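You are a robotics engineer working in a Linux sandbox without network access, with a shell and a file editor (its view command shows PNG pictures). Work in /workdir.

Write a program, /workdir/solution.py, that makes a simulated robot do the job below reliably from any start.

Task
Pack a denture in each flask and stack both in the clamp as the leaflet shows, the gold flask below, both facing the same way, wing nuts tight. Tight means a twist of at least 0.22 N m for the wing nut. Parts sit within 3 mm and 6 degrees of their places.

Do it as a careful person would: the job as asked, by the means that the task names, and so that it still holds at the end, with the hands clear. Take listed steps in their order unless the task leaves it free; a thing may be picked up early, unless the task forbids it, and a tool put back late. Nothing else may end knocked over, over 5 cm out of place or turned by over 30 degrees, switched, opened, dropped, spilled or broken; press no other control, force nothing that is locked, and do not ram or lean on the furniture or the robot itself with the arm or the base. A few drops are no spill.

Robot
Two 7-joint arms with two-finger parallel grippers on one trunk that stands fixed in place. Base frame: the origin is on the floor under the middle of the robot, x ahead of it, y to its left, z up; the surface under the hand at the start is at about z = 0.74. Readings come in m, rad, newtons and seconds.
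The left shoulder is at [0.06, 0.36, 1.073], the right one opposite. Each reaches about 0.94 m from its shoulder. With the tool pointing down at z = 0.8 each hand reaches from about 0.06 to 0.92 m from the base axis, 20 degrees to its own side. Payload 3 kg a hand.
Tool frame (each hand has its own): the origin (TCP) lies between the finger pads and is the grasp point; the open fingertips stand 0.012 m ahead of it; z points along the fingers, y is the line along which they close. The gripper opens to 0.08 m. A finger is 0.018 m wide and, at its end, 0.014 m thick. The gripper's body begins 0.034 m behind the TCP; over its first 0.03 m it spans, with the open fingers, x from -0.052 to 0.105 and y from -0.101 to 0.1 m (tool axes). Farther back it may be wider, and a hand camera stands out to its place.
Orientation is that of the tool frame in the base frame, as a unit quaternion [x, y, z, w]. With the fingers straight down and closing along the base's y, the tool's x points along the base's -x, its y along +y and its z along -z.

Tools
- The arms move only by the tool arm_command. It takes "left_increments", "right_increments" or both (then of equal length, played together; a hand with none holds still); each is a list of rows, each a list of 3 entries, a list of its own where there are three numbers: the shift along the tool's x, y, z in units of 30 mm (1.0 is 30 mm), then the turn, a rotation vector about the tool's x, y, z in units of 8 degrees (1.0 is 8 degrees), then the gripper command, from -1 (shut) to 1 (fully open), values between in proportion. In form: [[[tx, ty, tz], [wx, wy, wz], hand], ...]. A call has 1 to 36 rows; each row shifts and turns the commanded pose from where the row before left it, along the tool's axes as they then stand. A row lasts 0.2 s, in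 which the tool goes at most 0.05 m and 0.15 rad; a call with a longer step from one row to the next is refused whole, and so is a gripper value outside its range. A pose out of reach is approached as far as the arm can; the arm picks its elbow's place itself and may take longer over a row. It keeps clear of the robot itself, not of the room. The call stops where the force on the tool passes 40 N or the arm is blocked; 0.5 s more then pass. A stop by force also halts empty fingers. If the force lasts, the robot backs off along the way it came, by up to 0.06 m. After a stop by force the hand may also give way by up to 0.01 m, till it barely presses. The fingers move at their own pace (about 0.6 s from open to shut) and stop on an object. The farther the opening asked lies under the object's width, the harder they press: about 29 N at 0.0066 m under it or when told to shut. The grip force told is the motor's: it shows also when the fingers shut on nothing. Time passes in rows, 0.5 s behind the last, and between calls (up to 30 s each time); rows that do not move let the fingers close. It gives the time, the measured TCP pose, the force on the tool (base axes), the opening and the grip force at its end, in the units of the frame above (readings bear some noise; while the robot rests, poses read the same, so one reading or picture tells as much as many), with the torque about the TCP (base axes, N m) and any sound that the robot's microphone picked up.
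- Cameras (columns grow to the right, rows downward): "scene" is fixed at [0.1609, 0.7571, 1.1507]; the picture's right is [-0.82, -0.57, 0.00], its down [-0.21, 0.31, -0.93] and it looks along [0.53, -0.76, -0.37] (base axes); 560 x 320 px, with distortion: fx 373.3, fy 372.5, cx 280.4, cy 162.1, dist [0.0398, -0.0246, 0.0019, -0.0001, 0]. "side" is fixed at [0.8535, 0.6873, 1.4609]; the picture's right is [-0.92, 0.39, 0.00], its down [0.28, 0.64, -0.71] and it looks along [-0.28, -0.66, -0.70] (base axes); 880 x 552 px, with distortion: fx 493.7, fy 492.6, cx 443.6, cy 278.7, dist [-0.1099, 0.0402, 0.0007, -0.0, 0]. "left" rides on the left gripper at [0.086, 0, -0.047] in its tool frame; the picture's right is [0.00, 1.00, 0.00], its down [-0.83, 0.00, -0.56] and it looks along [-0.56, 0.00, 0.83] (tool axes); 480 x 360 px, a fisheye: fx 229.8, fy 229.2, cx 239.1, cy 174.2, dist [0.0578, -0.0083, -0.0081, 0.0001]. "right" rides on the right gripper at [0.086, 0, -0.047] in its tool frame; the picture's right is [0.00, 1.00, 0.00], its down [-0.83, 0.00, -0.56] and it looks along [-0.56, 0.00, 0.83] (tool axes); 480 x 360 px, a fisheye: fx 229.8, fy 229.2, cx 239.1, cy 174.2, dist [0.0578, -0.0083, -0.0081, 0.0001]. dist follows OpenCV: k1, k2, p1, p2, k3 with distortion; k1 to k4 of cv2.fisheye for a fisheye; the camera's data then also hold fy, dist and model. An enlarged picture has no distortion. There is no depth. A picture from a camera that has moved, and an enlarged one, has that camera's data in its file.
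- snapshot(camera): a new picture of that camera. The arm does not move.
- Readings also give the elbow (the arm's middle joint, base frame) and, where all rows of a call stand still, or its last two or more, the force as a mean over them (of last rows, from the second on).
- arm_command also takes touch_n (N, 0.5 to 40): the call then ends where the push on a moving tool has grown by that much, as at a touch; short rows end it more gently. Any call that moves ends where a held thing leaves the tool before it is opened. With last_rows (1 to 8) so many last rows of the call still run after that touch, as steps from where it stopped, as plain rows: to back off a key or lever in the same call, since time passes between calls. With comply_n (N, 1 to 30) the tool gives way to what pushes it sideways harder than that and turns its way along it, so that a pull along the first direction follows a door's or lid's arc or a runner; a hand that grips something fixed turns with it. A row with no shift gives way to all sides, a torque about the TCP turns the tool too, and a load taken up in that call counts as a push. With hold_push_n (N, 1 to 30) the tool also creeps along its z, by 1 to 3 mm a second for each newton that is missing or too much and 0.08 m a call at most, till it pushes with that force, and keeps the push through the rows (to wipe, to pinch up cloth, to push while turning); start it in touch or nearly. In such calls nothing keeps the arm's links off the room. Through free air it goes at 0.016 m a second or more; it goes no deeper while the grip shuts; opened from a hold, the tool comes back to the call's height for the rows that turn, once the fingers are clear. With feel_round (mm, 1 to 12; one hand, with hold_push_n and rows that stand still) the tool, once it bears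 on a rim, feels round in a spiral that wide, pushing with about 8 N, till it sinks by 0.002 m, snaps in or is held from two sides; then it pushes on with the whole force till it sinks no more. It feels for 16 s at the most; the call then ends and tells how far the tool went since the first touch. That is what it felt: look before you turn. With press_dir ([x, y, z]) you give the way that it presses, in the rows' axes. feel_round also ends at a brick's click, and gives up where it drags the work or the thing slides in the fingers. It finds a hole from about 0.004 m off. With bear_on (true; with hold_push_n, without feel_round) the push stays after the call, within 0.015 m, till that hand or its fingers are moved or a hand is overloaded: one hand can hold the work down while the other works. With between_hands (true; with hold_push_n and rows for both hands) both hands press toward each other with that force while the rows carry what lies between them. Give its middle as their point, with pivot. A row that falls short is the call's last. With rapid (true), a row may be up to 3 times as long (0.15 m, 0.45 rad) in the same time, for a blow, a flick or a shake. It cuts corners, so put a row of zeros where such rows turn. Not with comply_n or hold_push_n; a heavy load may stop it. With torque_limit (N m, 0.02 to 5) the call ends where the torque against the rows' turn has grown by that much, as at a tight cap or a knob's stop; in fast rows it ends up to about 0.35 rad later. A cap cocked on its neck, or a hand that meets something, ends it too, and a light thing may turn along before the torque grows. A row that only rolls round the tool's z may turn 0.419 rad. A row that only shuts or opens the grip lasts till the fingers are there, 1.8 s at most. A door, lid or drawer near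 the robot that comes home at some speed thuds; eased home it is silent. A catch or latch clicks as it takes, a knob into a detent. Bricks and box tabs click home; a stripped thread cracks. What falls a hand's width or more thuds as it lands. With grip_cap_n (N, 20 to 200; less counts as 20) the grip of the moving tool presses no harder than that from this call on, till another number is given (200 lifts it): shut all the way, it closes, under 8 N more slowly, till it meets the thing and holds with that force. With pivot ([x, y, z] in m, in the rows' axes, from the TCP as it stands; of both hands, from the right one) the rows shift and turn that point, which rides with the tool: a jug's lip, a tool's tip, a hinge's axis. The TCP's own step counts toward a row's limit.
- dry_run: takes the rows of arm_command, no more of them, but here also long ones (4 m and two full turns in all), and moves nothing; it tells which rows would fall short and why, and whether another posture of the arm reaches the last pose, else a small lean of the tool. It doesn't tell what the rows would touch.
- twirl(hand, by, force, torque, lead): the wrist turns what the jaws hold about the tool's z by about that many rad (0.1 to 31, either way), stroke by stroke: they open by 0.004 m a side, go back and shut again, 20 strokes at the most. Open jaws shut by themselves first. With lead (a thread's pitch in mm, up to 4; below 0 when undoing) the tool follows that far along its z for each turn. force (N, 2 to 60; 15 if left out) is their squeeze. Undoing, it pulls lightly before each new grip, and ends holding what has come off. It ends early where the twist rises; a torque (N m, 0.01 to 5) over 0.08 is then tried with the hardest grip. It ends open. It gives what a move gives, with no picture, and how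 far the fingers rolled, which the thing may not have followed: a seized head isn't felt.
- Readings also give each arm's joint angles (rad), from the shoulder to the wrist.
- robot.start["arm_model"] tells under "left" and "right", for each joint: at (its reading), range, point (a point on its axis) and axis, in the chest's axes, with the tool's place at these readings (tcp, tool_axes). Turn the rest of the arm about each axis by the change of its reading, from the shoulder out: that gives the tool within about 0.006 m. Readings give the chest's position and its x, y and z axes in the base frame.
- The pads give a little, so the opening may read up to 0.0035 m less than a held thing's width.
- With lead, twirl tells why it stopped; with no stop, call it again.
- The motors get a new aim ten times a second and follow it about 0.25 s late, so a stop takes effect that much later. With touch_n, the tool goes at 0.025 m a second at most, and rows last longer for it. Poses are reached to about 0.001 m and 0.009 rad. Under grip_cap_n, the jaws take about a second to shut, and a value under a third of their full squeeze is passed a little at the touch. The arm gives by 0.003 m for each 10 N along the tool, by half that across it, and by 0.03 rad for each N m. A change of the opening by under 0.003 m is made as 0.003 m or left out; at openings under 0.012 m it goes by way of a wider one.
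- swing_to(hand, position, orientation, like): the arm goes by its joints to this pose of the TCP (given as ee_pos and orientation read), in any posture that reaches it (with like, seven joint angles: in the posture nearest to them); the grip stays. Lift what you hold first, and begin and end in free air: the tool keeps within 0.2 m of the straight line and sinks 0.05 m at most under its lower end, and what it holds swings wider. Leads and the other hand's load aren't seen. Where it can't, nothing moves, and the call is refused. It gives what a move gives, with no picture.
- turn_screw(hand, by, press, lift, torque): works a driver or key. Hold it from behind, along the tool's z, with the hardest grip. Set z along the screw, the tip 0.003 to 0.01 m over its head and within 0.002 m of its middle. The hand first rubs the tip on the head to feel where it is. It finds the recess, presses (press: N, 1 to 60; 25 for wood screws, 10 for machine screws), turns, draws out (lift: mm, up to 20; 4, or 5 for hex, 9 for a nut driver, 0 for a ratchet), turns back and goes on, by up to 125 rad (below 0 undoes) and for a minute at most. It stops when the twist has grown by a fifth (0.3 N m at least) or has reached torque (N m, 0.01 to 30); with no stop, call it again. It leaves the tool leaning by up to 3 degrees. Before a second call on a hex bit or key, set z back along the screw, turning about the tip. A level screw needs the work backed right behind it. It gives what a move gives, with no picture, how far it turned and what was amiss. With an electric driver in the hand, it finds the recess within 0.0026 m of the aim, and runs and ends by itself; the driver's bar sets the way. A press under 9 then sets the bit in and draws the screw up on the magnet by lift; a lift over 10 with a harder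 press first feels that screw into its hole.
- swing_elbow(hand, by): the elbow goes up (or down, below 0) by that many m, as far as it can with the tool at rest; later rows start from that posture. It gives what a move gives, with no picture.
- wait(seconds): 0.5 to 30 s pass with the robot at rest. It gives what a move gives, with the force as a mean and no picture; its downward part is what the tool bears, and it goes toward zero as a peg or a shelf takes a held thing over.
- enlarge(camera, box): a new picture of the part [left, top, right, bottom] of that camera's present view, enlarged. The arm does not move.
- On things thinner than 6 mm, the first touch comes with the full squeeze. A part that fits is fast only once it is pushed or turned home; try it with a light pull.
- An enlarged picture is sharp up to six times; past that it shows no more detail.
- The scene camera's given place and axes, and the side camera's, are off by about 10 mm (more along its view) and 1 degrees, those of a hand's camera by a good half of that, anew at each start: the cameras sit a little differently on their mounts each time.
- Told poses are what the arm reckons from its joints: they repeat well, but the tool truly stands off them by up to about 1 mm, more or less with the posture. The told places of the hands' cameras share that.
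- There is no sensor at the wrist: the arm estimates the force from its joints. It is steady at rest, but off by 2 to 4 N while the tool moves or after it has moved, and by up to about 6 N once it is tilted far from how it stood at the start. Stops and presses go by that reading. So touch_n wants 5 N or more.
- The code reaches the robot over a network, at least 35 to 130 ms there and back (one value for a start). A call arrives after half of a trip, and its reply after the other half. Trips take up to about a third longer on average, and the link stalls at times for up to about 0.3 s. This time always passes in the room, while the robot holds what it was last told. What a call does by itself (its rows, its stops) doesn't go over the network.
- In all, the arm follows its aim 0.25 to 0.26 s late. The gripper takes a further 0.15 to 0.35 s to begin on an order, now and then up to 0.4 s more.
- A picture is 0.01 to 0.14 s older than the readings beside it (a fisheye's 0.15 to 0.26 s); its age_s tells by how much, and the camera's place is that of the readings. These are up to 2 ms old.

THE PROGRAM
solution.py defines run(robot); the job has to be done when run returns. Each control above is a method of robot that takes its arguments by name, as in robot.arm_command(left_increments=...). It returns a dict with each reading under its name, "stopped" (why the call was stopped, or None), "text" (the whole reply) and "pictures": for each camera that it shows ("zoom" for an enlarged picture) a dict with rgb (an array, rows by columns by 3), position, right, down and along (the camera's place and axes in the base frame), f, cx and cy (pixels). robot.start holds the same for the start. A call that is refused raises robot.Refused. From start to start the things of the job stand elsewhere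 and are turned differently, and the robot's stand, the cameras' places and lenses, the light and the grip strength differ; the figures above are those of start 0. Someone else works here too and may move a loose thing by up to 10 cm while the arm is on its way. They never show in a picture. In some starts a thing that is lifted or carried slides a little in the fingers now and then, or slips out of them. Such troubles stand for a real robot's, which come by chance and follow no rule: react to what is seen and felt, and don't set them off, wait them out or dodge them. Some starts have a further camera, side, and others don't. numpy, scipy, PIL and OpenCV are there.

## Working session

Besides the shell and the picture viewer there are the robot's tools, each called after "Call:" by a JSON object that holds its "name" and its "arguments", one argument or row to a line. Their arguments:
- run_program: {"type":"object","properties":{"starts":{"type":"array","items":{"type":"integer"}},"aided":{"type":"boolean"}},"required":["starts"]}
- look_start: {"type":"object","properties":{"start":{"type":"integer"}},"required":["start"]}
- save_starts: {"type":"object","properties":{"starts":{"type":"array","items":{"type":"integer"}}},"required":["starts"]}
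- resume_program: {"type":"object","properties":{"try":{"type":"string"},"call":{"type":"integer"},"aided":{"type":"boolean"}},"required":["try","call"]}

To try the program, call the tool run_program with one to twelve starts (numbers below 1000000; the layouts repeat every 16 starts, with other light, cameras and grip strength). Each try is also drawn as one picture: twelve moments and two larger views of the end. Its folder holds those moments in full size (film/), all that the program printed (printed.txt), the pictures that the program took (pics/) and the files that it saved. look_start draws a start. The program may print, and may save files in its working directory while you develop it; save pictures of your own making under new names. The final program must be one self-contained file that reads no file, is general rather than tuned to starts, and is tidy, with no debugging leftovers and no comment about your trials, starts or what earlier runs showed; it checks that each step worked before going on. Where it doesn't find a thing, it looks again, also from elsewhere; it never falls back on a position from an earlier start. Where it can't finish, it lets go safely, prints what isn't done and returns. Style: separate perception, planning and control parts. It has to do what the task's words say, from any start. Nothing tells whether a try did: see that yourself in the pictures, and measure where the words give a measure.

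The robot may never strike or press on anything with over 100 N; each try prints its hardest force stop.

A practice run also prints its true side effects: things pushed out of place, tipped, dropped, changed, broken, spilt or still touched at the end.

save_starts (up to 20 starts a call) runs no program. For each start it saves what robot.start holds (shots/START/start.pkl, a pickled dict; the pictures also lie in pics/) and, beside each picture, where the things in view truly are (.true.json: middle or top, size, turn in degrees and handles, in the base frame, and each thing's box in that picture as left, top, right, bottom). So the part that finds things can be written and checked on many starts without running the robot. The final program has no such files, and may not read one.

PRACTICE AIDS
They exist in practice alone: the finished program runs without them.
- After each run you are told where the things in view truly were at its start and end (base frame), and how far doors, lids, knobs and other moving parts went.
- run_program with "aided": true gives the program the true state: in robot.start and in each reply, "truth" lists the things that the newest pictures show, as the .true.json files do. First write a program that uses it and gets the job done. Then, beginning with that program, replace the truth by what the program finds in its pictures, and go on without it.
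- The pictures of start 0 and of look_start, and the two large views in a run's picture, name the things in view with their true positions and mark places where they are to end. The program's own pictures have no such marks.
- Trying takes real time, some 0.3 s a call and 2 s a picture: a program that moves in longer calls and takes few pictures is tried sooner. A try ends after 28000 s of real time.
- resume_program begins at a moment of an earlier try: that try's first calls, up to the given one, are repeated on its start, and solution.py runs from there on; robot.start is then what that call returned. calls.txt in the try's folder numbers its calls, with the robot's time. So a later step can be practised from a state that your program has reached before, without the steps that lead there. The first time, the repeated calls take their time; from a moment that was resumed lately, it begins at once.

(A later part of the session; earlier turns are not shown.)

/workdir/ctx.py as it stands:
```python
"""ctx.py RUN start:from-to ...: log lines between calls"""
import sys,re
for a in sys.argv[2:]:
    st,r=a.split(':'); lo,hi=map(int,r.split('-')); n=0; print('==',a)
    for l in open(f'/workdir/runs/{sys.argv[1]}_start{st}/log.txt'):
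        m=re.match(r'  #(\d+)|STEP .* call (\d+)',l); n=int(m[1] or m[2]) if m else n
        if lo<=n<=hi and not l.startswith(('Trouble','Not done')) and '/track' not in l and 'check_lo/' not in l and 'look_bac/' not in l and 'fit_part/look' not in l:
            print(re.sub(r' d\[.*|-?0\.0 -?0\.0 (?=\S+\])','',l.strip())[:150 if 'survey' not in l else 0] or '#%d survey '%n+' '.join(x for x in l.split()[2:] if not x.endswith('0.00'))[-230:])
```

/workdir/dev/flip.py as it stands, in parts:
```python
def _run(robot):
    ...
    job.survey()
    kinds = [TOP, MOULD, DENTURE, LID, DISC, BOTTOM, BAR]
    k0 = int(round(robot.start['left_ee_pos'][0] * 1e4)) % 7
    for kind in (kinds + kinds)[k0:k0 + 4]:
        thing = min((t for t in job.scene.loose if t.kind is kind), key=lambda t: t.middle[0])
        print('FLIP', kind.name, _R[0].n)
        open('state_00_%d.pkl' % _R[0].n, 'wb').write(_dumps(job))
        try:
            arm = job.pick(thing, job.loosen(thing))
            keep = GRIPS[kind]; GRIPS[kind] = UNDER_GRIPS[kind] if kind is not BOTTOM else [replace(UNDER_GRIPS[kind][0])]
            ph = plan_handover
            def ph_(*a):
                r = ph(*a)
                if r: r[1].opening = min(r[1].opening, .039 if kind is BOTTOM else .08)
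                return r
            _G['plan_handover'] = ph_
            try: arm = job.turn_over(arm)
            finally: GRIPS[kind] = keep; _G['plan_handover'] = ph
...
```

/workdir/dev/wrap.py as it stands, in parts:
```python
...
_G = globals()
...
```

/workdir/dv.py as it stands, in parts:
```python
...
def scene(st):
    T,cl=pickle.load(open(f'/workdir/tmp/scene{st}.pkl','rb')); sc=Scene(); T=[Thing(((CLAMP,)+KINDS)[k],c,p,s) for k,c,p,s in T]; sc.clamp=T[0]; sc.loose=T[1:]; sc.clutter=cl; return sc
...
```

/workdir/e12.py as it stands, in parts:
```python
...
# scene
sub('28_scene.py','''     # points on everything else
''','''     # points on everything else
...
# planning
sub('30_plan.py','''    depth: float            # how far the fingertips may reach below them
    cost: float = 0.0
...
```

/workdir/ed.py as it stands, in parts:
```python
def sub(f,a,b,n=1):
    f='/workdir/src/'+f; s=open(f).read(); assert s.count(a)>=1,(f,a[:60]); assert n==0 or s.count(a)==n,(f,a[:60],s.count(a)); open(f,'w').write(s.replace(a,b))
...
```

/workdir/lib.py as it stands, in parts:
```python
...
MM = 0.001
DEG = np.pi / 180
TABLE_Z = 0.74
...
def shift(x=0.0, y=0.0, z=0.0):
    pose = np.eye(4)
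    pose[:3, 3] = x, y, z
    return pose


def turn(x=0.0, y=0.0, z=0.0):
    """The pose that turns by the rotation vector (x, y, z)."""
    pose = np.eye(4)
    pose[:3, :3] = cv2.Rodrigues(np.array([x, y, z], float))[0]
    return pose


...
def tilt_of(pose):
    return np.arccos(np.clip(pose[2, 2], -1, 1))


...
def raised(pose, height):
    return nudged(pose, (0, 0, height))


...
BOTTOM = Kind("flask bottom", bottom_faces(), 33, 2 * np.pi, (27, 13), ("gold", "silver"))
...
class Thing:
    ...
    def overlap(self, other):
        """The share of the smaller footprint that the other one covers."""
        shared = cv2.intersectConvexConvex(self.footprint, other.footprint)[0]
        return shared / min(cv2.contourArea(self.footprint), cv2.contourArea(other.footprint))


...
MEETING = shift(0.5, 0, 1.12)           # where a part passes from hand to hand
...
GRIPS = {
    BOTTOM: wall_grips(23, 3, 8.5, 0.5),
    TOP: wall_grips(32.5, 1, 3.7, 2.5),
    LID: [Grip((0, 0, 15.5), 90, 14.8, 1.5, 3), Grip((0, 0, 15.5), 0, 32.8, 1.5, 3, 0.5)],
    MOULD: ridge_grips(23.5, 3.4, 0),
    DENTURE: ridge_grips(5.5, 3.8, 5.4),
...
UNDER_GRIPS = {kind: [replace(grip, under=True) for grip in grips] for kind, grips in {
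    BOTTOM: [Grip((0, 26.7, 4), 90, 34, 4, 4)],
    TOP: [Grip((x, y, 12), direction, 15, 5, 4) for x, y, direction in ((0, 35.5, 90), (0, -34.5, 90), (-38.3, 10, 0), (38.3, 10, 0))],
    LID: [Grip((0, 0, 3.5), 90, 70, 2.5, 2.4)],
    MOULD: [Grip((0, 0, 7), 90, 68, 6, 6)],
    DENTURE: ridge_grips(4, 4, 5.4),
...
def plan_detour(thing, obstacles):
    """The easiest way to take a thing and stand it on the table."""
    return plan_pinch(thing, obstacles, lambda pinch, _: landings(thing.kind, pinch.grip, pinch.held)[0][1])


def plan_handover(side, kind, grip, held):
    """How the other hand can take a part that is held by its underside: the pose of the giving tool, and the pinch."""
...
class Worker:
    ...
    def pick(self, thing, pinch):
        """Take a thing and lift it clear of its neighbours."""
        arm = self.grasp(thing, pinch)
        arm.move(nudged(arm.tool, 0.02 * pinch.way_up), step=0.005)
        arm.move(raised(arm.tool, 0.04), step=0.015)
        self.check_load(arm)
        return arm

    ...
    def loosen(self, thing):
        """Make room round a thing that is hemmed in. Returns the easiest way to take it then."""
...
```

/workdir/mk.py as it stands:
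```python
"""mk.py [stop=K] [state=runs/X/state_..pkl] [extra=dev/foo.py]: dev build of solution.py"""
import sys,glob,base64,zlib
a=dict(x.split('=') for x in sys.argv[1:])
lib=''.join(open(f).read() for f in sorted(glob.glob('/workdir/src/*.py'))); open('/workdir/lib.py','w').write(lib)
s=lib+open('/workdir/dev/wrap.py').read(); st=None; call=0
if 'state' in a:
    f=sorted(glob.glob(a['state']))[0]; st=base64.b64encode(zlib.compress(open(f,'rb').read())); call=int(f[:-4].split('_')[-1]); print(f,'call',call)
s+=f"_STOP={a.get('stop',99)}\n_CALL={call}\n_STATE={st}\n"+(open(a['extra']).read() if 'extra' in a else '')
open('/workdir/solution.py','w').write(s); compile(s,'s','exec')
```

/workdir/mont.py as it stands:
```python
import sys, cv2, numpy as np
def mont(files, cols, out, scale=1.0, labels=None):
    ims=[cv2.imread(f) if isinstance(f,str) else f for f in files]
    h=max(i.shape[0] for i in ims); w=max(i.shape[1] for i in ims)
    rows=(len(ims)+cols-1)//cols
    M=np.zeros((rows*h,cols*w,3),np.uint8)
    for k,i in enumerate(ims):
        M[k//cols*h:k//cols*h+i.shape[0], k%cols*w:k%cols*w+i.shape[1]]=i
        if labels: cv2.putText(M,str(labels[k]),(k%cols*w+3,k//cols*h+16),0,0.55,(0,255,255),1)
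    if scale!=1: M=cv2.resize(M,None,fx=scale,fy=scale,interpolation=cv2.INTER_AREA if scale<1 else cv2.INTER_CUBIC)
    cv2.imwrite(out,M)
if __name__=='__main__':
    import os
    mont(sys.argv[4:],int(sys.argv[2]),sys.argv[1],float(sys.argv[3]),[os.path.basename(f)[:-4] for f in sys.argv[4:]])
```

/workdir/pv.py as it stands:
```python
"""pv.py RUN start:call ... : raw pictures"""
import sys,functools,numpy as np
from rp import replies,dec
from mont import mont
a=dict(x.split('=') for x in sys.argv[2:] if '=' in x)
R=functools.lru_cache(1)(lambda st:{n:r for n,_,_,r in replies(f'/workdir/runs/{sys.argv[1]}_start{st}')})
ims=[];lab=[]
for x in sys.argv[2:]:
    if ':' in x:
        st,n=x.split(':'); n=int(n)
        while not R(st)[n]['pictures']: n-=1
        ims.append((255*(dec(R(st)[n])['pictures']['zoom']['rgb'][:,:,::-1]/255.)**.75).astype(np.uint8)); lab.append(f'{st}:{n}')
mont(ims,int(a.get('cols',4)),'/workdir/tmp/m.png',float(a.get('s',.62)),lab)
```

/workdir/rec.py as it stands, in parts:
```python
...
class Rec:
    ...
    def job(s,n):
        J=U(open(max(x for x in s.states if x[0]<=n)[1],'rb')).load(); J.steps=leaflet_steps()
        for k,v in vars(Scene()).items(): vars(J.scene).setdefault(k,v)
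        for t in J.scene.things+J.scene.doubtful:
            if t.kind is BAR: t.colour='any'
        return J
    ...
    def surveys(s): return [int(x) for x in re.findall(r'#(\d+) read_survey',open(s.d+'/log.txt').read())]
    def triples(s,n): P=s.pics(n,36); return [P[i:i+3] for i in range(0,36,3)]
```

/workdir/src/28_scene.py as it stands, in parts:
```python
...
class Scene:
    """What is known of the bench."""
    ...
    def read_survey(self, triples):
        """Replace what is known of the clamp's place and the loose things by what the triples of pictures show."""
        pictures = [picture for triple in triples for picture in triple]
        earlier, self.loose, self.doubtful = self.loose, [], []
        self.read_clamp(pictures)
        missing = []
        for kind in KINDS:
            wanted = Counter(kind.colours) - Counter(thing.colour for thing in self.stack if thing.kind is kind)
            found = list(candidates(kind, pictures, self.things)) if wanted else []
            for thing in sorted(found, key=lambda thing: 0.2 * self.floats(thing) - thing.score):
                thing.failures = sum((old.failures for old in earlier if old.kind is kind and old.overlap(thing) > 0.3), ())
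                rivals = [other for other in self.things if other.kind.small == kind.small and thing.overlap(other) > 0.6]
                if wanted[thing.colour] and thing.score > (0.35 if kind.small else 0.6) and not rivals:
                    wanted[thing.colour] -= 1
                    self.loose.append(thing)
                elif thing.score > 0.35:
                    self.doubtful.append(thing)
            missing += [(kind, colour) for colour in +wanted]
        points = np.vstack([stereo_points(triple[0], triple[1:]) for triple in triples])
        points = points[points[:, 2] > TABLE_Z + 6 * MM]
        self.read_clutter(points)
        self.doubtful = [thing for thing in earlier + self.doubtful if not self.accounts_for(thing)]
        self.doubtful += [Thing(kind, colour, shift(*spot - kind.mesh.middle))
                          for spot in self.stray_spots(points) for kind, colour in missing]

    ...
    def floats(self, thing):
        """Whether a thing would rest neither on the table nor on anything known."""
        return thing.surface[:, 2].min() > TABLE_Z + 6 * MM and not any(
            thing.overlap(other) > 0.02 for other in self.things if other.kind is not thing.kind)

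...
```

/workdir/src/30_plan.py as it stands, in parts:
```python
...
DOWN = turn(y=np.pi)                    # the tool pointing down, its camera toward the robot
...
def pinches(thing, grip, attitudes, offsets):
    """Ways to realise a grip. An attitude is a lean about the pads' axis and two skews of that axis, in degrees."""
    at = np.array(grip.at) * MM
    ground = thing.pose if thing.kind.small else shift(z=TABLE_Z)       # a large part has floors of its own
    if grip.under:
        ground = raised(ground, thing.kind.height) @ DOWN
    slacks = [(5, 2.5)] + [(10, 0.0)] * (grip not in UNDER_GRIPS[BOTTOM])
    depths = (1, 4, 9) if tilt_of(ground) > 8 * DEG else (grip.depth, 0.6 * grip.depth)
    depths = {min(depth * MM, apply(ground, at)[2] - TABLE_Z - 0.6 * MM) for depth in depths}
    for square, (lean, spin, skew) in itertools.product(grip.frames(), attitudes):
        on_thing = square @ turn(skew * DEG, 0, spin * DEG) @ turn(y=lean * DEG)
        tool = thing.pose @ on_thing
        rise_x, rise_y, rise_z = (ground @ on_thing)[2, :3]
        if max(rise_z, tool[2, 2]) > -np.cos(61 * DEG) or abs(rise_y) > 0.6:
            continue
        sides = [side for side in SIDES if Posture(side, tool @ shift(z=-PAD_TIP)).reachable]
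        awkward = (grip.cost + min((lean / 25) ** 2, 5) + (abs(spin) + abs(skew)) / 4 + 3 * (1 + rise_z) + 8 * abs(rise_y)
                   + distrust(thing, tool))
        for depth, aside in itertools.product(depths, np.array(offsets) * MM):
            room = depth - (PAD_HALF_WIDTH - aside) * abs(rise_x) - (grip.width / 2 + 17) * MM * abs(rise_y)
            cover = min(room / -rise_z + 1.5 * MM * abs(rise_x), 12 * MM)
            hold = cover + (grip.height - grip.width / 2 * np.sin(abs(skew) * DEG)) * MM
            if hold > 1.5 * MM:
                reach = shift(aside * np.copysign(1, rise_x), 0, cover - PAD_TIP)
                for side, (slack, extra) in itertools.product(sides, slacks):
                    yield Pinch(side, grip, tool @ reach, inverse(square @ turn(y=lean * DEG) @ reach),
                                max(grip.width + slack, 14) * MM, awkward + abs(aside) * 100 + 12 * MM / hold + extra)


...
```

Call:
{"name": "run_program", "arguments": {
  "starts": [9,3,4,10]
}}

```text
start 9: the program ran to its end; ended at 203 s after 145 calls; force stops 0; side effects: none; picture: runs/029_start9/film.png
truly, at the start (base frame, m): flask clamp middle [0.595, 0.078, 0.843], turned -91.0 degrees; gold flask bottom middle [0.483, 0.24, 0.756], turned -116.0 degrees; knock-out disc middle [0.787, 0.412, 0.747], turned -174.0 degrees; plaster mould middle [0.431, 0.37, 0.754], turned -158.0 degrees; upper denture middle [0.724, 0.206, 0.748], turned -2.0 degrees; gold flask top middle [0.609, 0.233, 0.758], turned -102.0 degrees; gold flask lid middle [0.656, 0.36, 0.749], turned -91.0 degrees; silver flask bottom middle [0.562, -0.088, 0.756], turned -83.0 degrees; knock-out disc middle [0.746, -0.233, 0.747], turned 91.0 degrees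; plaster mould middle [0.505, -0.207, 0.754], turned 87.0 degrees; upper denture middle [0.43, 0.028, 0.748], turned 106.0 degrees; silver flask top middle [0.676, -0.083, 0.758], turned -97.0 degrees; silver flask lid middle [0.615, -0.212, 0.749], turned 104.0 degrees; pressure bar middle [0.692, 0.075, 0.746], turned -87.0 degrees; red spring middle [0.771, 0.353, 0.751], turned 69.0 degrees; thick washer middle [0.78, 0.134, 0.753], turned -44.0 degrees
truly, at the end (base frame, m): flask clamp middle [0.595, 0.078, 0.843], turned -91.0 degrees; gold flask bottom middle [0.391, 0.221, 0.756], turned -150.0 degrees; knock-out disc middle [0.787, 0.412, 0.747], turned -174.0 degrees; plaster mould middle [0.431, 0.37, 0.754], turned -158.0 degrees; upper denture middle [0.724, 0.206, 0.748], turned -2.0 degrees; gold flask top middle [0.609, 0.233, 0.758], turned -102.0 degrees; gold flask lid middle [0.656, 0.36, 0.749], turned -91.0 degrees; silver flask bottom middle [0.562, -0.088, 0.756], turned -83.0 degrees; knock-out disc middle [0.39, -0.08, 0.747], turned 0.0 degrees; plaster mould middle [0.505, -0.207, 0.754], turned 87.0 degrees; upper denture middle [0.43, 0.028, 0.748], turned 106.0 degrees; silver flask top middle [0.676, -0.083, 0.758], turned -97.0 degrees; silver flask lid middle [0.615, -0.212, 0.749], turned 104.0 degrees; pressure bar middle [0.692, 0.075, 0.746], turned -87.0 degrees; red spring middle [0.771, 0.353, 0.751], turned 69.0 degrees; thick washer middle [0.78, 0.134, 0.753], turned -44.0 degrees
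AttributeError: 'NoneType' object has no attribute 'side'

start 3: the program ran to its end; ended at 367 s after 254 calls; force stops 0; side effects: none; picture: runs/029_start3/film.png
truly, at the start (base frame, m): flask clamp middle [0.511, 0.094, 0.843], turned -4.0 degrees; gold flask bottom middle [0.393, 0.231, 0.756], turned -30.0 degrees; knock-out disc middle [0.794, 0.323, 0.747], turned -10.0 degrees; plaster mould middle [0.566, 0.397, 0.754], turned 64.0 degrees; upper denture middle [0.798, 0.226, 0.748], turned -89.0 degrees; gold flask top middle [0.668, 0.228, 0.758], turned -87.0 degrees; gold flask lid middle [0.544, 0.254, 0.749], turned 49.0 degrees; silver flask bottom middle [0.503, -0.066, 0.756], turned 110.0 degrees; knock-out disc middle [0.525, -0.298, 0.747], turned 123.0 degrees; plaster mould middle [0.384, -0.238, 0.754], turned 39.0 degrees; upper denture middle [0.791, -0.148, 0.748], turned -21.0 degrees; silver flask top middle [0.661, -0.102, 0.758], turned -103.0 degrees; silver flask lid middle [0.679, -0.264, 0.749], turned -100.0 degrees; pressure bar middle [0.697, 0.065, 0.746], turned -90.0 degrees; red spring middle [0.617, -0.015, 0.751], turned 33.0 degrees; thick washer middle [0.665, 0.325, 0.743], turned 107.0 degrees
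truly, at the end (base frame, m): flask clamp middle [0.511, 0.094, 0.843], turned -4.0 degrees; gold flask bottom middle [0.413, 0.283, 0.756], turned -30.0 degrees; knock-out disc middle [0.794, 0.323, 0.747], turned -10.0 degrees; plaster mould middle [0.566, 0.397, 0.754], turned 64.0 degrees; upper denture middle [0.798, 0.226, 0.748], turned -89.0 degrees; gold flask top middle [0.668, 0.228, 0.758], turned -87.0 degrees; gold flask lid middle [0.531, 0.259, 0.749], turned 30.0 degrees; silver flask bottom middle [0.503, -0.066, 0.756], turned 110.0 degrees; knock-out disc middle [0.569, -0.182, 0.747], turned 93.0 degrees; plaster mould middle [0.384, -0.238, 0.754], turned 39.0 degrees; upper denture middle [0.393, -0.098, 0.748], turned 120.0 degrees; silver flask top middle [0.661, -0.102, 0.758], turned -103.0 degrees; silver flask lid middle [0.679, -0.264, 0.749], turned -100.0 degrees; pressure bar middle [0.697, 0.065, 0.746], turned -90.0 degrees; red spring middle [0.617, -0.015, 0.751], turned 33.0 degrees; thick washer middle [0.665, 0.325, 0.743], turned 107.0 degrees
  #253 read_survey clamp(511,94)0.00 board(785,65)0.89 bottom(503,-66)0.91 bottom(412,283)0.85 top(662,-103)0.87 top(668,228)0.80 lid(530,259)0.80 lid(679,-266)0.79 mould(384,-239)0.94 mould(565,397)0

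start 4: the program ran to its end; ended at 282 s after 199 calls; force stops 0; side effects: none; picture: runs/029_start4/film.png
truly, at the start (base frame, m): flask clamp middle [0.609, 0.057, 0.843], turned -90.0 degrees; gold flask bottom middle [0.429, 0.184, 0.756], turned 75.0 degrees; knock-out disc middle [0.781, 0.338, 0.747], turned 115.0 degrees; plaster mould middle [0.398, 0.322, 0.754], turned -36.0 degrees; upper denture middle [0.551, 0.323, 0.748], turned -20.0 degrees; gold flask top middle [0.742, 0.23, 0.758], turned -76.0 degrees; gold flask lid middle [0.684, 0.362, 0.749], turned -85.0 degrees; silver flask bottom middle [0.556, -0.14, 0.756], turned 168.0 degrees; knock-out disc middle [0.773, -0.19, 0.747], turned -80.0 degrees; plaster mould middle [0.521, -0.277, 0.754], turned -131.0 degrees; upper denture middle [0.625, -0.322, 0.748], turned 84.0 degrees; silver flask top middle [0.675, -0.104, 0.758], turned -91.0 degrees; silver flask lid middle [0.669, -0.219, 0.749], turned -90.0 degrees; pressure bar middle [0.704, 0.05, 0.746], turned -92.0 degrees; red spring middle [0.777, 0.417, 0.751], turned -71.0 degrees; thick washer middle [0.79, -0.175, 0.747], turned 130.0 degrees
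truly, at the end (base frame, m): flask clamp middle [0.609, 0.057, 0.843], turned -90.0 degrees; gold flask bottom middle [0.431, 0.18, 0.756], turned 30.0 degrees; knock-out disc middle [0.781, 0.338, 0.747], turned 115.0 degrees; plaster mould middle [0.398, 0.322, 0.754], turned -36.0 degrees; upper denture middle [0.39, 0.038, 0.748], turned 0.0 degrees; gold flask top middle [0.742, 0.23, 0.758], turned -76.0 degrees; gold flask lid middle [0.684, 0.362, 0.749], turned -85.0 degrees; silver flask bottom middle [0.556, -0.14, 0.756], turned 168.0 degrees; knock-out disc middle [0.47, 0.06, 0.747], turned -124.0 degrees; plaster mould middle [0.521, -0.277, 0.754], turned -131.0 degrees; upper denture middle [0.625, -0.322, 0.748], turned 84.0 degrees; silver flask top middle [0.675, -0.104, 0.758], turned -91.0 degrees; silver flask lid middle [0.392, -0.221, 0.749], turned 0.0 degrees; pressure bar middle [0.704, 0.05, 0.746], turned -92.0 degrees; red spring middle [0.777, 0.417, 0.751], turned -71.0 degrees; thick washer middle [0.787, -0.177, 0.743], turned 129.0 degrees
  #198 fit_anyh/fit BOTTOM 0.66 [429.3 183.4 761.9|-1.5 -8.2 -24.9] d[ -0.7   3.4 -26.3]

start 10: the program ran to its end; ended at 284 s after 195 calls; force stops 0; side effects: none; picture: runs/029_start10/film.png
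truly, at the start (base frame, m): flask clamp middle [0.55, 0.056, 0.843], turned -32.0 degrees; gold flask bottom middle [0.511, 0.249, 0.756], turned -90.0 degrees; knock-out disc middle [0.823, 0.346, 0.747], turned -102.0 degrees; plaster mould middle [0.528, 0.414, 0.754], turned 22.0 degrees; upper denture middle [0.822, 0.226, 0.748], turned -87.0 degrees; gold flask top middle [0.695, 0.229, 0.758], turned -75.0 degrees; gold flask lid middle [0.659, 0.359, 0.749], turned 92.0 degrees; silver flask bottom middle [0.597, -0.095, 0.756], turned -92.0 degrees; knock-out disc middle [0.511, -0.322, 0.747], turned -156.0 degrees; plaster mould middle [0.405, -0.167, 0.754], turned -121.0 degrees; upper denture middle [0.823, -0.11, 0.748], turned -72.0 degrees; silver flask top middle [0.704, -0.109, 0.758], turned -91.0 degrees; silver flask lid middle [0.762, -0.256, 0.749], turned -21.0 degrees; pressure bar middle [0.753, 0.056, 0.746], turned -93.0 degrees; red spring middle [0.74, 0.359, 0.751], turned 159.0 degrees; thick washer middle [0.864, -0.27, 0.743], turned -160.0 degrees
truly, at the end (base frame, m): flask clamp middle [0.55, 0.056, 0.843], turned -32.0 degrees; gold flask bottom middle [0.511, 0.249, 0.756], turned -90.0 degrees; knock-out disc middle [0.823, 0.346, 0.747], turned -102.0 degrees; plaster mould middle [0.528, 0.414, 0.754], turned 22.0 degrees; upper denture middle [0.822, 0.226, 0.748], turned -87.0 degrees; gold flask top middle [0.695, 0.229, 0.758], turned -75.0 degrees; gold flask lid middle [0.39, 0.18, 0.749], turned -90.0 degrees; silver flask bottom middle [0.597, -0.095, 0.756], turned -92.0 degrees; knock-out disc middle [0.61, -0.219, 0.747], turned 79.0 degrees; plaster mould middle [0.45, -0.062, 0.754], turned -171.0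 degrees; upper denture middle [0.488, -0.181, 0.748], turned 140.0 degrees; silver flask top middle [0.704, -0.109, 0.758], turned -91.0 degrees; silver flask lid middle [0.762, -0.256, 0.749], turned -21.0 degrees; pressure bar middle [0.753, 0.056, 0.746], turned -93.0 degrees; red spring middle [0.74, 0.359, 0.751], turned 159.0 degrees; thick washer middle [0.864, -0.27, 0.743], turned -160.0 degrees
  #194 fit_anyh/fit DISC 0.88 [609.4 -219.6 748.9|-2.8 4.7 -178.2] d[ -0.6   0.4 -20. ]
```

```bash
cd /workdir && for s in 9 3 4 10; do echo == $s; grep -E "FLIP|RESULT|MISHAP|STOP|REFUSED|TEXT" runs/029_start$s/log.txt | cut -c1-230; done
```

```text
== 9
FLIP knock-out disc 96
  #107 MISHAP no way to turn the knock-out disc over
RESULT fail knock-out disc no way to turn the knock-out disc over 107
FLIP flask bottom 120
  #132 MISHAP no way to turn the flask bottom over
RESULT fail flask bottom no way to turn the flask bottom over 132
FLIP pressure bar 145
== 3
FLIP denture 96
  #107 MISHAP no way to turn the denture over
RESULT fail denture no way to turn the denture over 107
FLIP flask lid 120
  #132 MISHAP no way to turn the flask lid over
RESULT fail flask lid no way to turn the flask lid over 132
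FLIP knock-out disc 144
  #156 MISHAP no way to turn the knock-out disc over
RESULT fail knock-out disc no way to turn the knock-out disc over 156
FLIP flask bottom 169
  #175 MISHAP the flask bottom isn't where it was
RESULT fail flask bottom the flask bottom isn't where it was 175
== 4
FLIP denture 96
  #109 MISHAP no way to turn the denture over
RESULT fail denture no way to turn the denture over 109
FLIP flask lid 122
  #136 MISHAP no way to turn the flask lid over
RESULT fail flask lid no way to turn the flask lid over 136
FLIP knock-out disc 149
  #160 MISHAP no way to turn the knock-out disc over
RESULT fail knock-out disc no way to turn the knock-out disc over 160
FLIP flask bottom 174
  #185 MISHAP no way to turn the flask bottom over
RESULT fail flask bottom no way to turn the flask bottom over 185
== 10
FLIP plaster mould 96
  #107 MISHAP no way to turn the plaster mould over
RESULT fail plaster mould no way to turn the plaster mould over 107
FLIP denture 120
  #131 MISHAP no way to turn the denture over
RESULT fail denture no way to turn the denture over 131
FLIP flask lid 144
  #156 MISHAP no way to turn the flask lid over
RESULT fail flask lid no way to turn the flask lid over 156
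FLIP knock-out disc 169
  #181 MISHAP no way to turn the knock-out disc over
RESULT fail knock-out disc no way to turn the knock-out disc over 181
```

```bash
cd /workdir && python - <<'E'
s=open('dev/flip.py').read()
s=s.replace("                r = ph(*a)\n","                m = MEETING; _G['MEETING'] = m @ turn(z=np.pi); r = ph(*a); _G['MEETING'] = m\n")
s=s.replace("            arm = job.pick(thing, job.loosen(thing))\n","            p = job.loosen(thing)\n            if not p: continue\n            arm = job.pick(thing, p)\n")
open('dev/flip.py','w').write(s)
E
python mk.py extra=dev/flip.py; cat > t15b.py <<'E'
from rec import *
lib.MEETING=MEETING@turn(z=np.pi)
for kind in UNDER_GRIPS:
    th=Thing(kind,'',shift(.55,.2,TABLE_Z)@turn(z=.7))
    p=plan_detour(th,np.zeros((0,3))); lib.GRIPS[kind]=UNDER_GRIPS[kind]; h=p and plan_handover(p.side,kind,p.grip,p.held)
    print(kind.name,h and (h[1].grip.at,round(h[1].cost,1)))
E
python t15b.py
```

```text
flask bottom ((0, 26.7, 4), np.float64(9.6))
flask top ((0, -34.5, 12), np.float64(7.0))
flask lid ((0, 0, 3.5), np.float64(9.1))
plaster mould ((0, 0, 7), np.float64(9.3))
denture ((0, 8, 4), np.float64(8.8))
knock-out disc ((0, 0, 2), np.float64(9.8))
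pressure bar ((45, 0, 6), np.float64(12.9))
```

Call:
{"name": "run_program", "arguments": {
  "starts": [9,4,10]
}}

```text
start 9: the program ran to its end; ended at 566 s after 318 calls; force stops 0; side effects: none; picture: runs/030_start9/film.png
truly, at the start (base frame, m): flask clamp middle [0.595, 0.078, 0.843], turned -91.0 degrees; gold flask bottom middle [0.483, 0.24, 0.756], turned -116.0 degrees; knock-out disc middle [0.787, 0.412, 0.747], turned -174.0 degrees; plaster mould middle [0.431, 0.37, 0.754], turned -158.0 degrees; upper denture middle [0.724, 0.206, 0.748], turned -2.0 degrees; gold flask top middle [0.609, 0.233, 0.758], turned -102.0 degrees; gold flask lid middle [0.656, 0.36, 0.749], turned -91.0 degrees; silver flask bottom middle [0.562, -0.088, 0.756], turned -83.0 degrees; knock-out disc middle [0.746, -0.233, 0.747], turned 91.0 degrees; plaster mould middle [0.505, -0.207, 0.754], turned 87.0 degrees; upper denture middle [0.43, 0.028, 0.748], turned 106.0 degrees; silver flask top middle [0.676, -0.083, 0.758], turned -97.0 degrees; silver flask lid middle [0.615, -0.212, 0.749], turned 104.0 degrees; pressure bar middle [0.692, 0.075, 0.746], turned -87.0 degrees; red spring middle [0.771, 0.353, 0.751], turned 69.0 degrees; thick washer middle [0.78, 0.134, 0.753], turned -44.0 degrees
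truly, at the end (base frame, m): flask clamp middle [0.595, 0.078, 0.843], turned -91.0 degrees; gold flask bottom middle [0.389, 0.221, 0.756], turned -60.0 degrees; knock-out disc middle [0.787, 0.412, 0.747], turned -174.0 degrees; plaster mould middle [0.431, 0.37, 0.754], turned -158.0 degrees; upper denture middle [0.724, 0.206, 0.748], turned -2.0 degrees; gold flask top middle [0.53, 0.261, 0.758], turned 120.0 degrees; gold flask lid middle [0.656, 0.36, 0.749], turned -91.0 degrees; silver flask bottom middle [0.562, -0.088, 0.756], turned -83.0 degrees; knock-out disc middle [0.391, -0.059, 0.747], turned 170.0 degrees; plaster mould middle [0.505, -0.207, 0.754], turned 87.0 degrees; upper denture middle [0.43, 0.028, 0.748], turned 106.0 degrees; silver flask top middle [0.676, -0.083, 0.758], turned -97.0 degrees; silver flask lid middle [0.615, -0.212, 0.749], turned 104.0 degrees; pressure bar middle [0.692, 0.075, 0.746], turned -87.0 degrees; red spring middle [0.771, 0.353, 0.751], turned 69.0 degrees; thick washer middle [0.78, 0.134, 0.753], turned -44.0 degrees
RESULT back flask top 0.90 0 317

start 4: the program ran to its end; ended at 700 s after 427 calls; force stops 0; side effects: none; picture: runs/030_start4/film.png
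truly, at the start (base frame, m): flask clamp middle [0.609, 0.057, 0.843], turned -90.0 degrees; gold flask bottom middle [0.429, 0.184, 0.756], turned 75.0 degrees; knock-out disc middle [0.781, 0.338, 0.747], turned 115.0 degrees; plaster mould middle [0.398, 0.322, 0.754], turned -36.0 degrees; upper denture middle [0.551, 0.323, 0.748], turned -20.0 degrees; gold flask top middle [0.742, 0.23, 0.758], turned -76.0 degrees; gold flask lid middle [0.684, 0.362, 0.749], turned -85.0 degrees; silver flask bottom middle [0.556, -0.14, 0.756], turned 168.0 degrees; knock-out disc middle [0.773, -0.19, 0.747], turned -80.0 degrees; plaster mould middle [0.521, -0.277, 0.754], turned -131.0 degrees; upper denture middle [0.625, -0.322, 0.748], turned 84.0 degrees; silver flask top middle [0.675, -0.104, 0.758], turned -91.0 degrees; silver flask lid middle [0.669, -0.219, 0.749], turned -90.0 degrees; pressure bar middle [0.704, 0.05, 0.746], turned -92.0 degrees; red spring middle [0.777, 0.417, 0.751], turned -71.0 degrees; thick washer middle [0.79, -0.175, 0.747], turned 130.0 degrees
truly, at the end (base frame, m): flask clamp middle [0.609, 0.057, 0.843], turned -90.0 degrees; gold flask bottom middle [0.39, 0.181, 0.756], turned 120.0 degrees; knock-out disc middle [0.781, 0.338, 0.747], turned 115.0 degrees; plaster mould middle [0.398, 0.322, 0.754], turned -36.0 degrees; upper denture middle [0.391, 0.039, 0.748], turned 120.0 degrees; gold flask top middle [0.742, 0.23, 0.758], turned -76.0 degrees; gold flask lid middle [0.684, 0.362, 0.749], turned -85.0 degrees; silver flask bottom middle [0.556, -0.14, 0.756], turned 168.0 degrees; knock-out disc middle [0.469, 0.079, 0.747], turned 60.0 degrees; plaster mould middle [0.521, -0.277, 0.754], turned -131.0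 degrees; upper denture middle [0.625, -0.322, 0.748], turned 84.0 degrees; silver flask top middle [0.675, -0.104, 0.758], turned -91.0 degrees; silver flask lid middle [0.461, -0.068, 0.749], turned 164.0 degrees; pressure bar middle [0.704, 0.05, 0.746], turned -92.0 degrees; red spring middle [0.777, 0.417, 0.751], turned -71.0 degrees; thick washer middle [0.793, -0.172, 0.752], turned 132.0 degrees
RESULT back flask bottom 0.90 0 425

start 10: the program ran to its end; ended at 653 s after 358 calls; force stops 0; side effects: none; picture: runs/030_start10/film.png
truly, at the start (base frame, m): flask clamp middle [0.55, 0.056, 0.843], turned -32.0 degrees; gold flask bottom middle [0.511, 0.249, 0.756], turned -90.0 degrees; knock-out disc middle [0.823, 0.346, 0.747], turned -102.0 degrees; plaster mould middle [0.528, 0.414, 0.754], turned 22.0 degrees; upper denture middle [0.822, 0.226, 0.748], turned -87.0 degrees; gold flask top middle [0.695, 0.229, 0.758], turned -75.0 degrees; gold flask lid middle [0.659, 0.359, 0.749], turned 92.0 degrees; silver flask bottom middle [0.597, -0.095, 0.756], turned -92.0 degrees; knock-out disc middle [0.511, -0.322, 0.747], turned -156.0 degrees; plaster mould middle [0.405, -0.167, 0.754], turned -121.0 degrees; upper denture middle [0.823, -0.11, 0.748], turned -72.0 degrees; silver flask top middle [0.704, -0.109, 0.758], turned -91.0 degrees; silver flask lid middle [0.762, -0.256, 0.749], turned -21.0 degrees; pressure bar middle [0.753, 0.056, 0.746], turned -93.0 degrees; red spring middle [0.74, 0.359, 0.751], turned 159.0 degrees; thick washer middle [0.864, -0.27, 0.743], turned -160.0 degrees
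truly, at the end (base frame, m): flask clamp middle [0.55, 0.056, 0.843], turned -32.0 degrees; gold flask bottom middle [0.511, 0.249, 0.756], turned -90.0 degrees; knock-out disc middle [0.823, 0.346, 0.747], turned -102.0 degrees; plaster mould middle [0.528, 0.414, 0.754], turned 22.0 degrees; upper denture middle [0.822, 0.226, 0.748], turned -87.0 degrees; gold flask top middle [0.695, 0.229, 0.758], turned -75.0 degrees; gold flask lid middle [0.61, -0.24, 0.75], turned 150.0 degrees; silver flask bottom middle [0.597, -0.095, 0.756], turned -92.0 degrees; knock-out disc middle [0.391, 0.058, 0.747], turned 139.0 degrees; plaster mould middle [0.451, -0.062, 0.754], turned 90.0 degrees; upper denture middle [0.49, -0.179, 0.748], turned -89.0 degrees; silver flask top middle [0.704, -0.109, 0.758], turned -91.0 degrees; silver flask lid middle [0.762, -0.256, 0.749], turned -21.0 degrees; pressure bar middle [0.753, 0.056, 0.746], turned -93.0 degrees; red spring middle [0.74, 0.359, 0.751], turned 159.0 degrees; thick washer middle [0.864, -0.27, 0.743], turned -160.0 degrees
RESULT back knock-out disc 0.95 0 357
```

```bash
cd /workdir && for s in 9 4 10; do echo == $s; grep -E "FLIP|RESULT|MISHAP|STOP|REFUSED|TEXT" runs/030_start$s/log.txt | cut -c1-200; done
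```

```text
== 9
FLIP knock-out disc 96
RESULT down knock-out disc True 0.70 173 135
RESULT back knock-out disc 0.95 0 172
FLIP flask bottom 172
RESULT down flask bottom True 0.84 179 209
RESULT back flask bottom 0.90 0 244
FLIP pressure bar 244
FLIP flask top 244
RESULT down flask top True 0.76 179 281
RESULT back flask top 0.90 0 317
== 4
FLIP denture 96
RESULT down denture True 0.84 179 135
RESULT back denture 0.93 0 171
FLIP flask lid 171
  #201 STOP stopped (left hand): the held thing left the tool; the commanded pose is now the measured one
  #201 TEXT ', 0.0009], [-0.0003, 1.0, -0.0002], [-0.0009, 0.0002, 1.0]]\nheard: thud\nstopped (left hand): the held thing left the tool; the commanded pose is now t'
  #202 MISHAP the flask lid slipped out of the fingers
RESULT fail flask lid the flask lid slipped out of the fingers 202
FLIP knock-out disc 282
RESULT down knock-out disc True 0.83 171 318
  REFUSED swing_to it found no way there; nothing moved
RESULT back knock-out disc 0.95 0 355
FLIP flask bottom 355
RESULT down flask bottom True 0.72 180 390
RESULT back flask bottom 0.90 0 425
== 10
FLIP plaster mould 96
RESULT down plaster mould True 0.77 178 133
RESULT back plaster mould 0.94 0 169
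FLIP denture 169
RESULT down denture True 0.92 178 203
RESULT back denture 0.91 0 237
FLIP flask lid 237
RESULT down flask lid True 0.91 179 274
  #281 MISHAP something is in the way of the flask lid
RESULT fail flask lid something is in the way of the flask lid 281
FLIP knock-out disc 286
RESULT down knock-out disc True 0.69 165 321
RESULT back knock-out disc 0.95 0 357
```

```bash
cd /workdir; python ctx.py 030 10:274-286 4:201-282 | cut -c1-420; python pv.py 030 10:274 10:277 10:279 4:135 s=.6
```

```text
== 10:274-286
#274 fit_anyh/fit LID 0.68 [610.5 -239.4 741.6|-29.1]
#274 fit_anyh/fit LID 0.59 [610.4 -239.3 740.5|-4.7 -0.7 -30.0]
#274 fit_anyh/fit LID 0.92 [610.5 -239.3 757.7|-0.1 -0.7 29.8]
RESULT down flask lid True 0.91 179 274
pick flask lid [610.5 -239.3 759.4|-0.1 -0.7 29.8] right lean 1 cost 1.1 ((0, 0, 3.5), 90) -> [0.0 0.0 -0.5|0.0]
#277 => track 0.66* 0.67 [609.8 -239.4 759.1|0.2 0.5 29.7]
#279 => track 0.70* 0.63 [610.4 -239.8 759.0|-0.6 0.7 29.7]
#281 MISHAP something is in the way of the flask lid
RESULT fail flask lid something is in the way of the flask lid 281
#286 fit_anyh/fit LID 0.68 [609.2 -239.2 743.7|-30.0]
#286 fit_anyh/fit LID 0.71 [610.3 -239.0 741.7|-0.3 -0.1 -30.1]
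#286 fit_anyh/fit LID 0.92 [610.3 -238.9 758.6|-0.8 -0.7 30.0]
FLIP knock-out disc 286
pick knock-out disc [511.0 -321.6 740.0|-0.6] right lean 0 cost 1.9 ((0, 0, 9), 0) -> [0.0 0.0 16.8|-90.0]
== 4:201-282
#201 STOP stopped (left hand): the held thing left the tool; the commanded pose is now the measured one
#201 TEXT ', 0.0009], [-0.0003, 1.0, -0.0002], [-0.0009, 0.0002, 1.0]]\nheard: thud\nstopped (left hand): the held thing left the tool; the commanded 
#202 MISHAP the flask lid slipped out of the fingers
RESULT fail flask lid the flask lid slipped out of the fingers 202
#203 open_to 8.0 gap 8.1 N 0 F[ 1.  1. -4.] [486.9 64.1 1074.3|-5.2 -51.7 6.4]
#208 fit_anyh/fit LID 0.17 [508.2 51.2 758.2|-90.2]
#208 fit_anyh/fit LID 0.19 [510.6 45.1 751.5|-8.9 3.7 -91.6]
#208 fit_anyh/fit LID 0.20 [506.3 46.5 771.2|9.1 -1.3 90.7]
#282 survey )0.46 bar(802,68)0.37 disc(428,184)0.62 spring(979,265)0.36 spring(956,187)0.36 nut(665,447)0.37 nut(869,47)0.40 washer(859,225)0.54 washer(920,201)0.48 washer(816,45)0.45 washer(815,92)0.41 washer(918,-73)0.38 washer(923,158)0.37
FLIP knock-out disc 282
pick knock-out disc [772.9 -188.8 740.0|-0.5] right lean 0 cost 2.1 ((0, 0, 9), 135) -> [0.0 -0.0 16.8|-45.0]
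```

View /workdir/tmp/m.png

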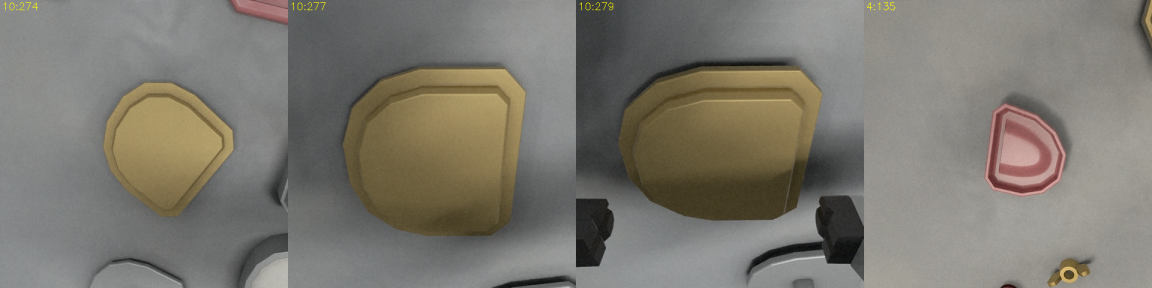

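```bash
cd /workdir && grep "#282 read_survey" runs/030_start4/log.txt | cut -c1-700; python - <<'E'
from rec import *
R=Rec(30,10)
for n in (268,269,270,280,281):
    name,kw,r=R.R[n]; print(n,name,r.get('stopped'),r.get('right_ee_pos'),r.get('right_force'),r.get('right_finger_gap'),r.get('right_ft_torque'))
E
grep -E "open_to" runs/030_start10/log.txt | sed -n '/#24[0-9]/,/#27/p' | cut -c1-100
```

```text
  #282 read_survey clamp(610,57)0.00 board(786,66)0.89 bottom(556,-140)0.93 bottom(428,184)0.92 top(675,-103)0.87 top(743,232)0.83 lid(684,362)0.88 lid(461,-67)0.88 mould(398,323)0.96 mould(521,-277)0.90 denture(391,40)0.91 denture(625,-322)0.82 bar(705,51)0.96 disc(782,339)0.91 disc(773,-189)0.84 spring(777,418)0.92 spring(368,-88)0.91 nut(472,8)0.68 nut(773,-56)0.68 washer(848,-208)0.77 washer(789,-175)0.76 lid(487,49)0.85 spring(452,-61)0.84 nut(472,-5)0.70 board(887,23)0.56 board(886,186)0.55 board(887,79)0.51 board(888,-54)0.48 bottom(743,229)0.45 bottom(675,-102)0.43 top(557,-141)0.67 top(429,183)0.64 top(678,360)0.36 lid(557,-140)0.89 lid(428,188)0.66 lid(681,-100)0.54 lid(742,228)0.4
268 arm_command None [0.6111, -0.2402, 0.7654] [-0.4, -1.2, 3.8] 0.0763 [0.28, -0.13, -0.08]
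269 arm_command None [0.6098, -0.2404, 0.7933] [-0.3, -0.5, -1.9] 0.0763 [0.08, -0.13, -0.01]
270 arm_command None [0.6095, -0.24, 1.0012] [0.6, -0.7, -0.6] 0.08 [0.01, -0.02, -0.08]
280 arm_command None [0.61, -0.2392, 0.7815] [-0.4, -0.9, 0.5] 0.08 [0.04, 0.02, -0.09]
281 arm_command stopped in row 6 (right hand): the force on the tool changed by as much as was asked; the commanded pose now lies on the row's line, as far along as the tool got [0.6098, -0.2397, 0.7653] [-1.0, -1.2, 1.8] 0.08 [0.15, -0.01, 0.06]
  #247 open_to 0.0 gap 14.2 N 43 F[0. 1. 0.] [658.1 359.2 764.4|0.0 -0.2 87.7]
  #259 open_to 0.0 gap 69.3 N 43 F[ 0. -1.  3.] [500.1 -15.8 1120.8|0.2 57.3 179.8]
  #260 open_to 20.8 gap 21.2 N 0 F[ 1. -1.  2.] [500.3 15.7 1120.6|-0.0 -57.3 -179.8]
  #268 open_to 76.0 gap 76.3 N 0 F[-0. -1.  4.] [611.1 -240.2 765.4|-0.1 0.0 30.1]
  #294 open_to 0.0 gap 10.7 N 43 F[-1.  0.  2.] [510.8 -321.1 757.4|-0.3 -0.0 -92.1]
  #306 open_to 0.0 gap 37.1 N 42 F[-1. -1.  0.] [499.8 15.3 1119.7|-0.5 -57.3 159.5]
  #307 open_to 18.0 gap 17.7 N 0 F[ 0.  1. -1.] [500.8 -10.3 1121.4|-0.3 57.3 -70.4]
  #315 open_to 46.0 gap 46.1 N 0 F[0. 1. 0.] [390.0 60.5 761.2|-0.4 0.0 149.7]
  #330 open_to 0.0 gap 37.4 N 43 F[ 0. -1.  1.] [391.7 60.6 754.0|-1.9 -1.3 -35.2]
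  #343 open_to 0.0 gap 10.4 N 43 F[-3. -0. -0.] [499.8 11.0 1119.6|-0.1 -57.3 -50.2]
  #344 open_to 46.0 gap 46.4 N 0 F[ 1. -0.  1.] [501.1 -8.1 1121.0|-2.6 57.2 -42.3]
  #351 open_to 18.0 gap 17.7 N 0 F[ 1.  1. -0.] [392.6 59.3 757.6|0.1 -0.1 149.9]
```

```bash
cd /workdir && export OMP_NUM_THREADS=1; python - <<'E'
from ed import *
sub('30_plan.py','''    ground = thing.pose if thing.kind.small else shift(z=TABLE_Z)       # a large part has floors of its own
    if grip.under:
        ground = raised(ground, thing.kind.height) @ DOWN
    slacks = [(5, 2.5)] + [(10, 0.0)] * (grip not in UNDER_GRIPS[BOTTOM])
    depths = (1, 4, 9) if tilt_of(ground) > 8 * DEG else (grip.depth, 0.6 * grip.depth)
''','''    slacks = [(5, 2.5)] + [(10, 0.0)] * (grip not in UNDER_GRIPS[BOTTOM])       # a finger barely fits in the slot
    ground = thing.pose if thing.kind.small else shift(z=TABLE_Z)               # a large part has floors of its own
    depths = (1, 4, 9) if tilt_of(ground) > 8 * DEG else (grip.depth, 0.6 * grip.depth)
    if grip.under:
        ground = raised(ground, thing.kind.height) @ DOWN
''')
sub('28_scene.py','''            for thing in sorted(found, key=lambda thing: 0.2 * self.floats(thing) - thing.score):
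                thing.failures = sum((old.failures for old in earlier if old.kind is kind and old.overlap(thing) > 0.3), ())
''','''            former = {thing: [old for old in earlier if old.kind is kind and old.overlap(thing) > 0.3] for thing in found}
            for thing in sorted(found, key=lambda thing: 0.2 * self.floats(thing) - 0.15 * bool(former[thing]) - thing.score):
                thing.failures = sum((old.failures for old in former[thing]), ())
''')
E
python mk.py; cat > t17.py <<'E'
from rec import *
for a in sys.argv[1:]:
    run,st,n=map(int,a.split(':')); R=Rec(run,st); S0=Scene(); sv=R.surveys()
    S=R.job(n+1).scene; S.fixtures=R.job(R.states[0][0]).scene.clutter
    f=S.stray_spots; out=[]
    def g(p): out.extend(f(p)); return out
    S.stray_spots=g; t=time.time(); S.read_survey(R.triples(n))
    print(a,len(S.stack),'strays',[(s/MM).round() .tolist() for s in out],'missing',{t.kind.name for t in S.doubtful if not t.score},'%.0fs'%(time.time()-t),flush=True)
E
for d in runs/02[78]_start*; do echo -n "${d:6:2}:${d:14}: $(grep -oE '#[0-9]+ read_survey' $d/log.txt | tail -n +2 | cut -d' ' -f1 | tr '\n' ' ')"; done; echo
(timeout 500 python t17.py 28:47:296 28:35:360 & timeout 500 python t17.py 28:36:398 27:1:259; wait)
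```

```text
27:1: #259 #366 #457 #541 #648 #755 #862 27:12: #623 #744 #865 #990 #1108 #1229 #1350 27:13: #765 #1024 27:14: 27:15: #180 #732 27:2: 27:6: 27:7: #595 #673 28:32: 28:33: 28:35: #360 #446 #533 #619 #706 #792 #879 28:36: #243 #398 #482 #566 #653 #735 #817 #907 28:37: #772 28:40: #201 28:41: #327 28:42: #679 28:43: #803 #885 28:44: 28:45: #815 28:47: #296 #410 #564 #654 #809 #1161 
28:47:296 3 strays [[636.0, 79.0, 778.0], [702.0, -146.0, 767.0], [300.0, 251.0, 756.0]] missing {'denture'} 39s
28:36:398 4 strays [[695.0, 73.0, 776.0], [513.0, -291.0, 775.0], [690.0, -23.0, 765.0]] missing {'pressure bar'} 44s
28:35:360 4 strays [[617.0, 321.0, 768.0], [490.0, -78.0, 765.0], [528.0, 269.0, 759.0]] missing set() 41s
27:1:259 2 strays [[604.0, -4.0, 795.0], [440.0, 38.0, 769.0], [680.0, 206.0, 757.0]] missing {'plaster mould'} 41s
```

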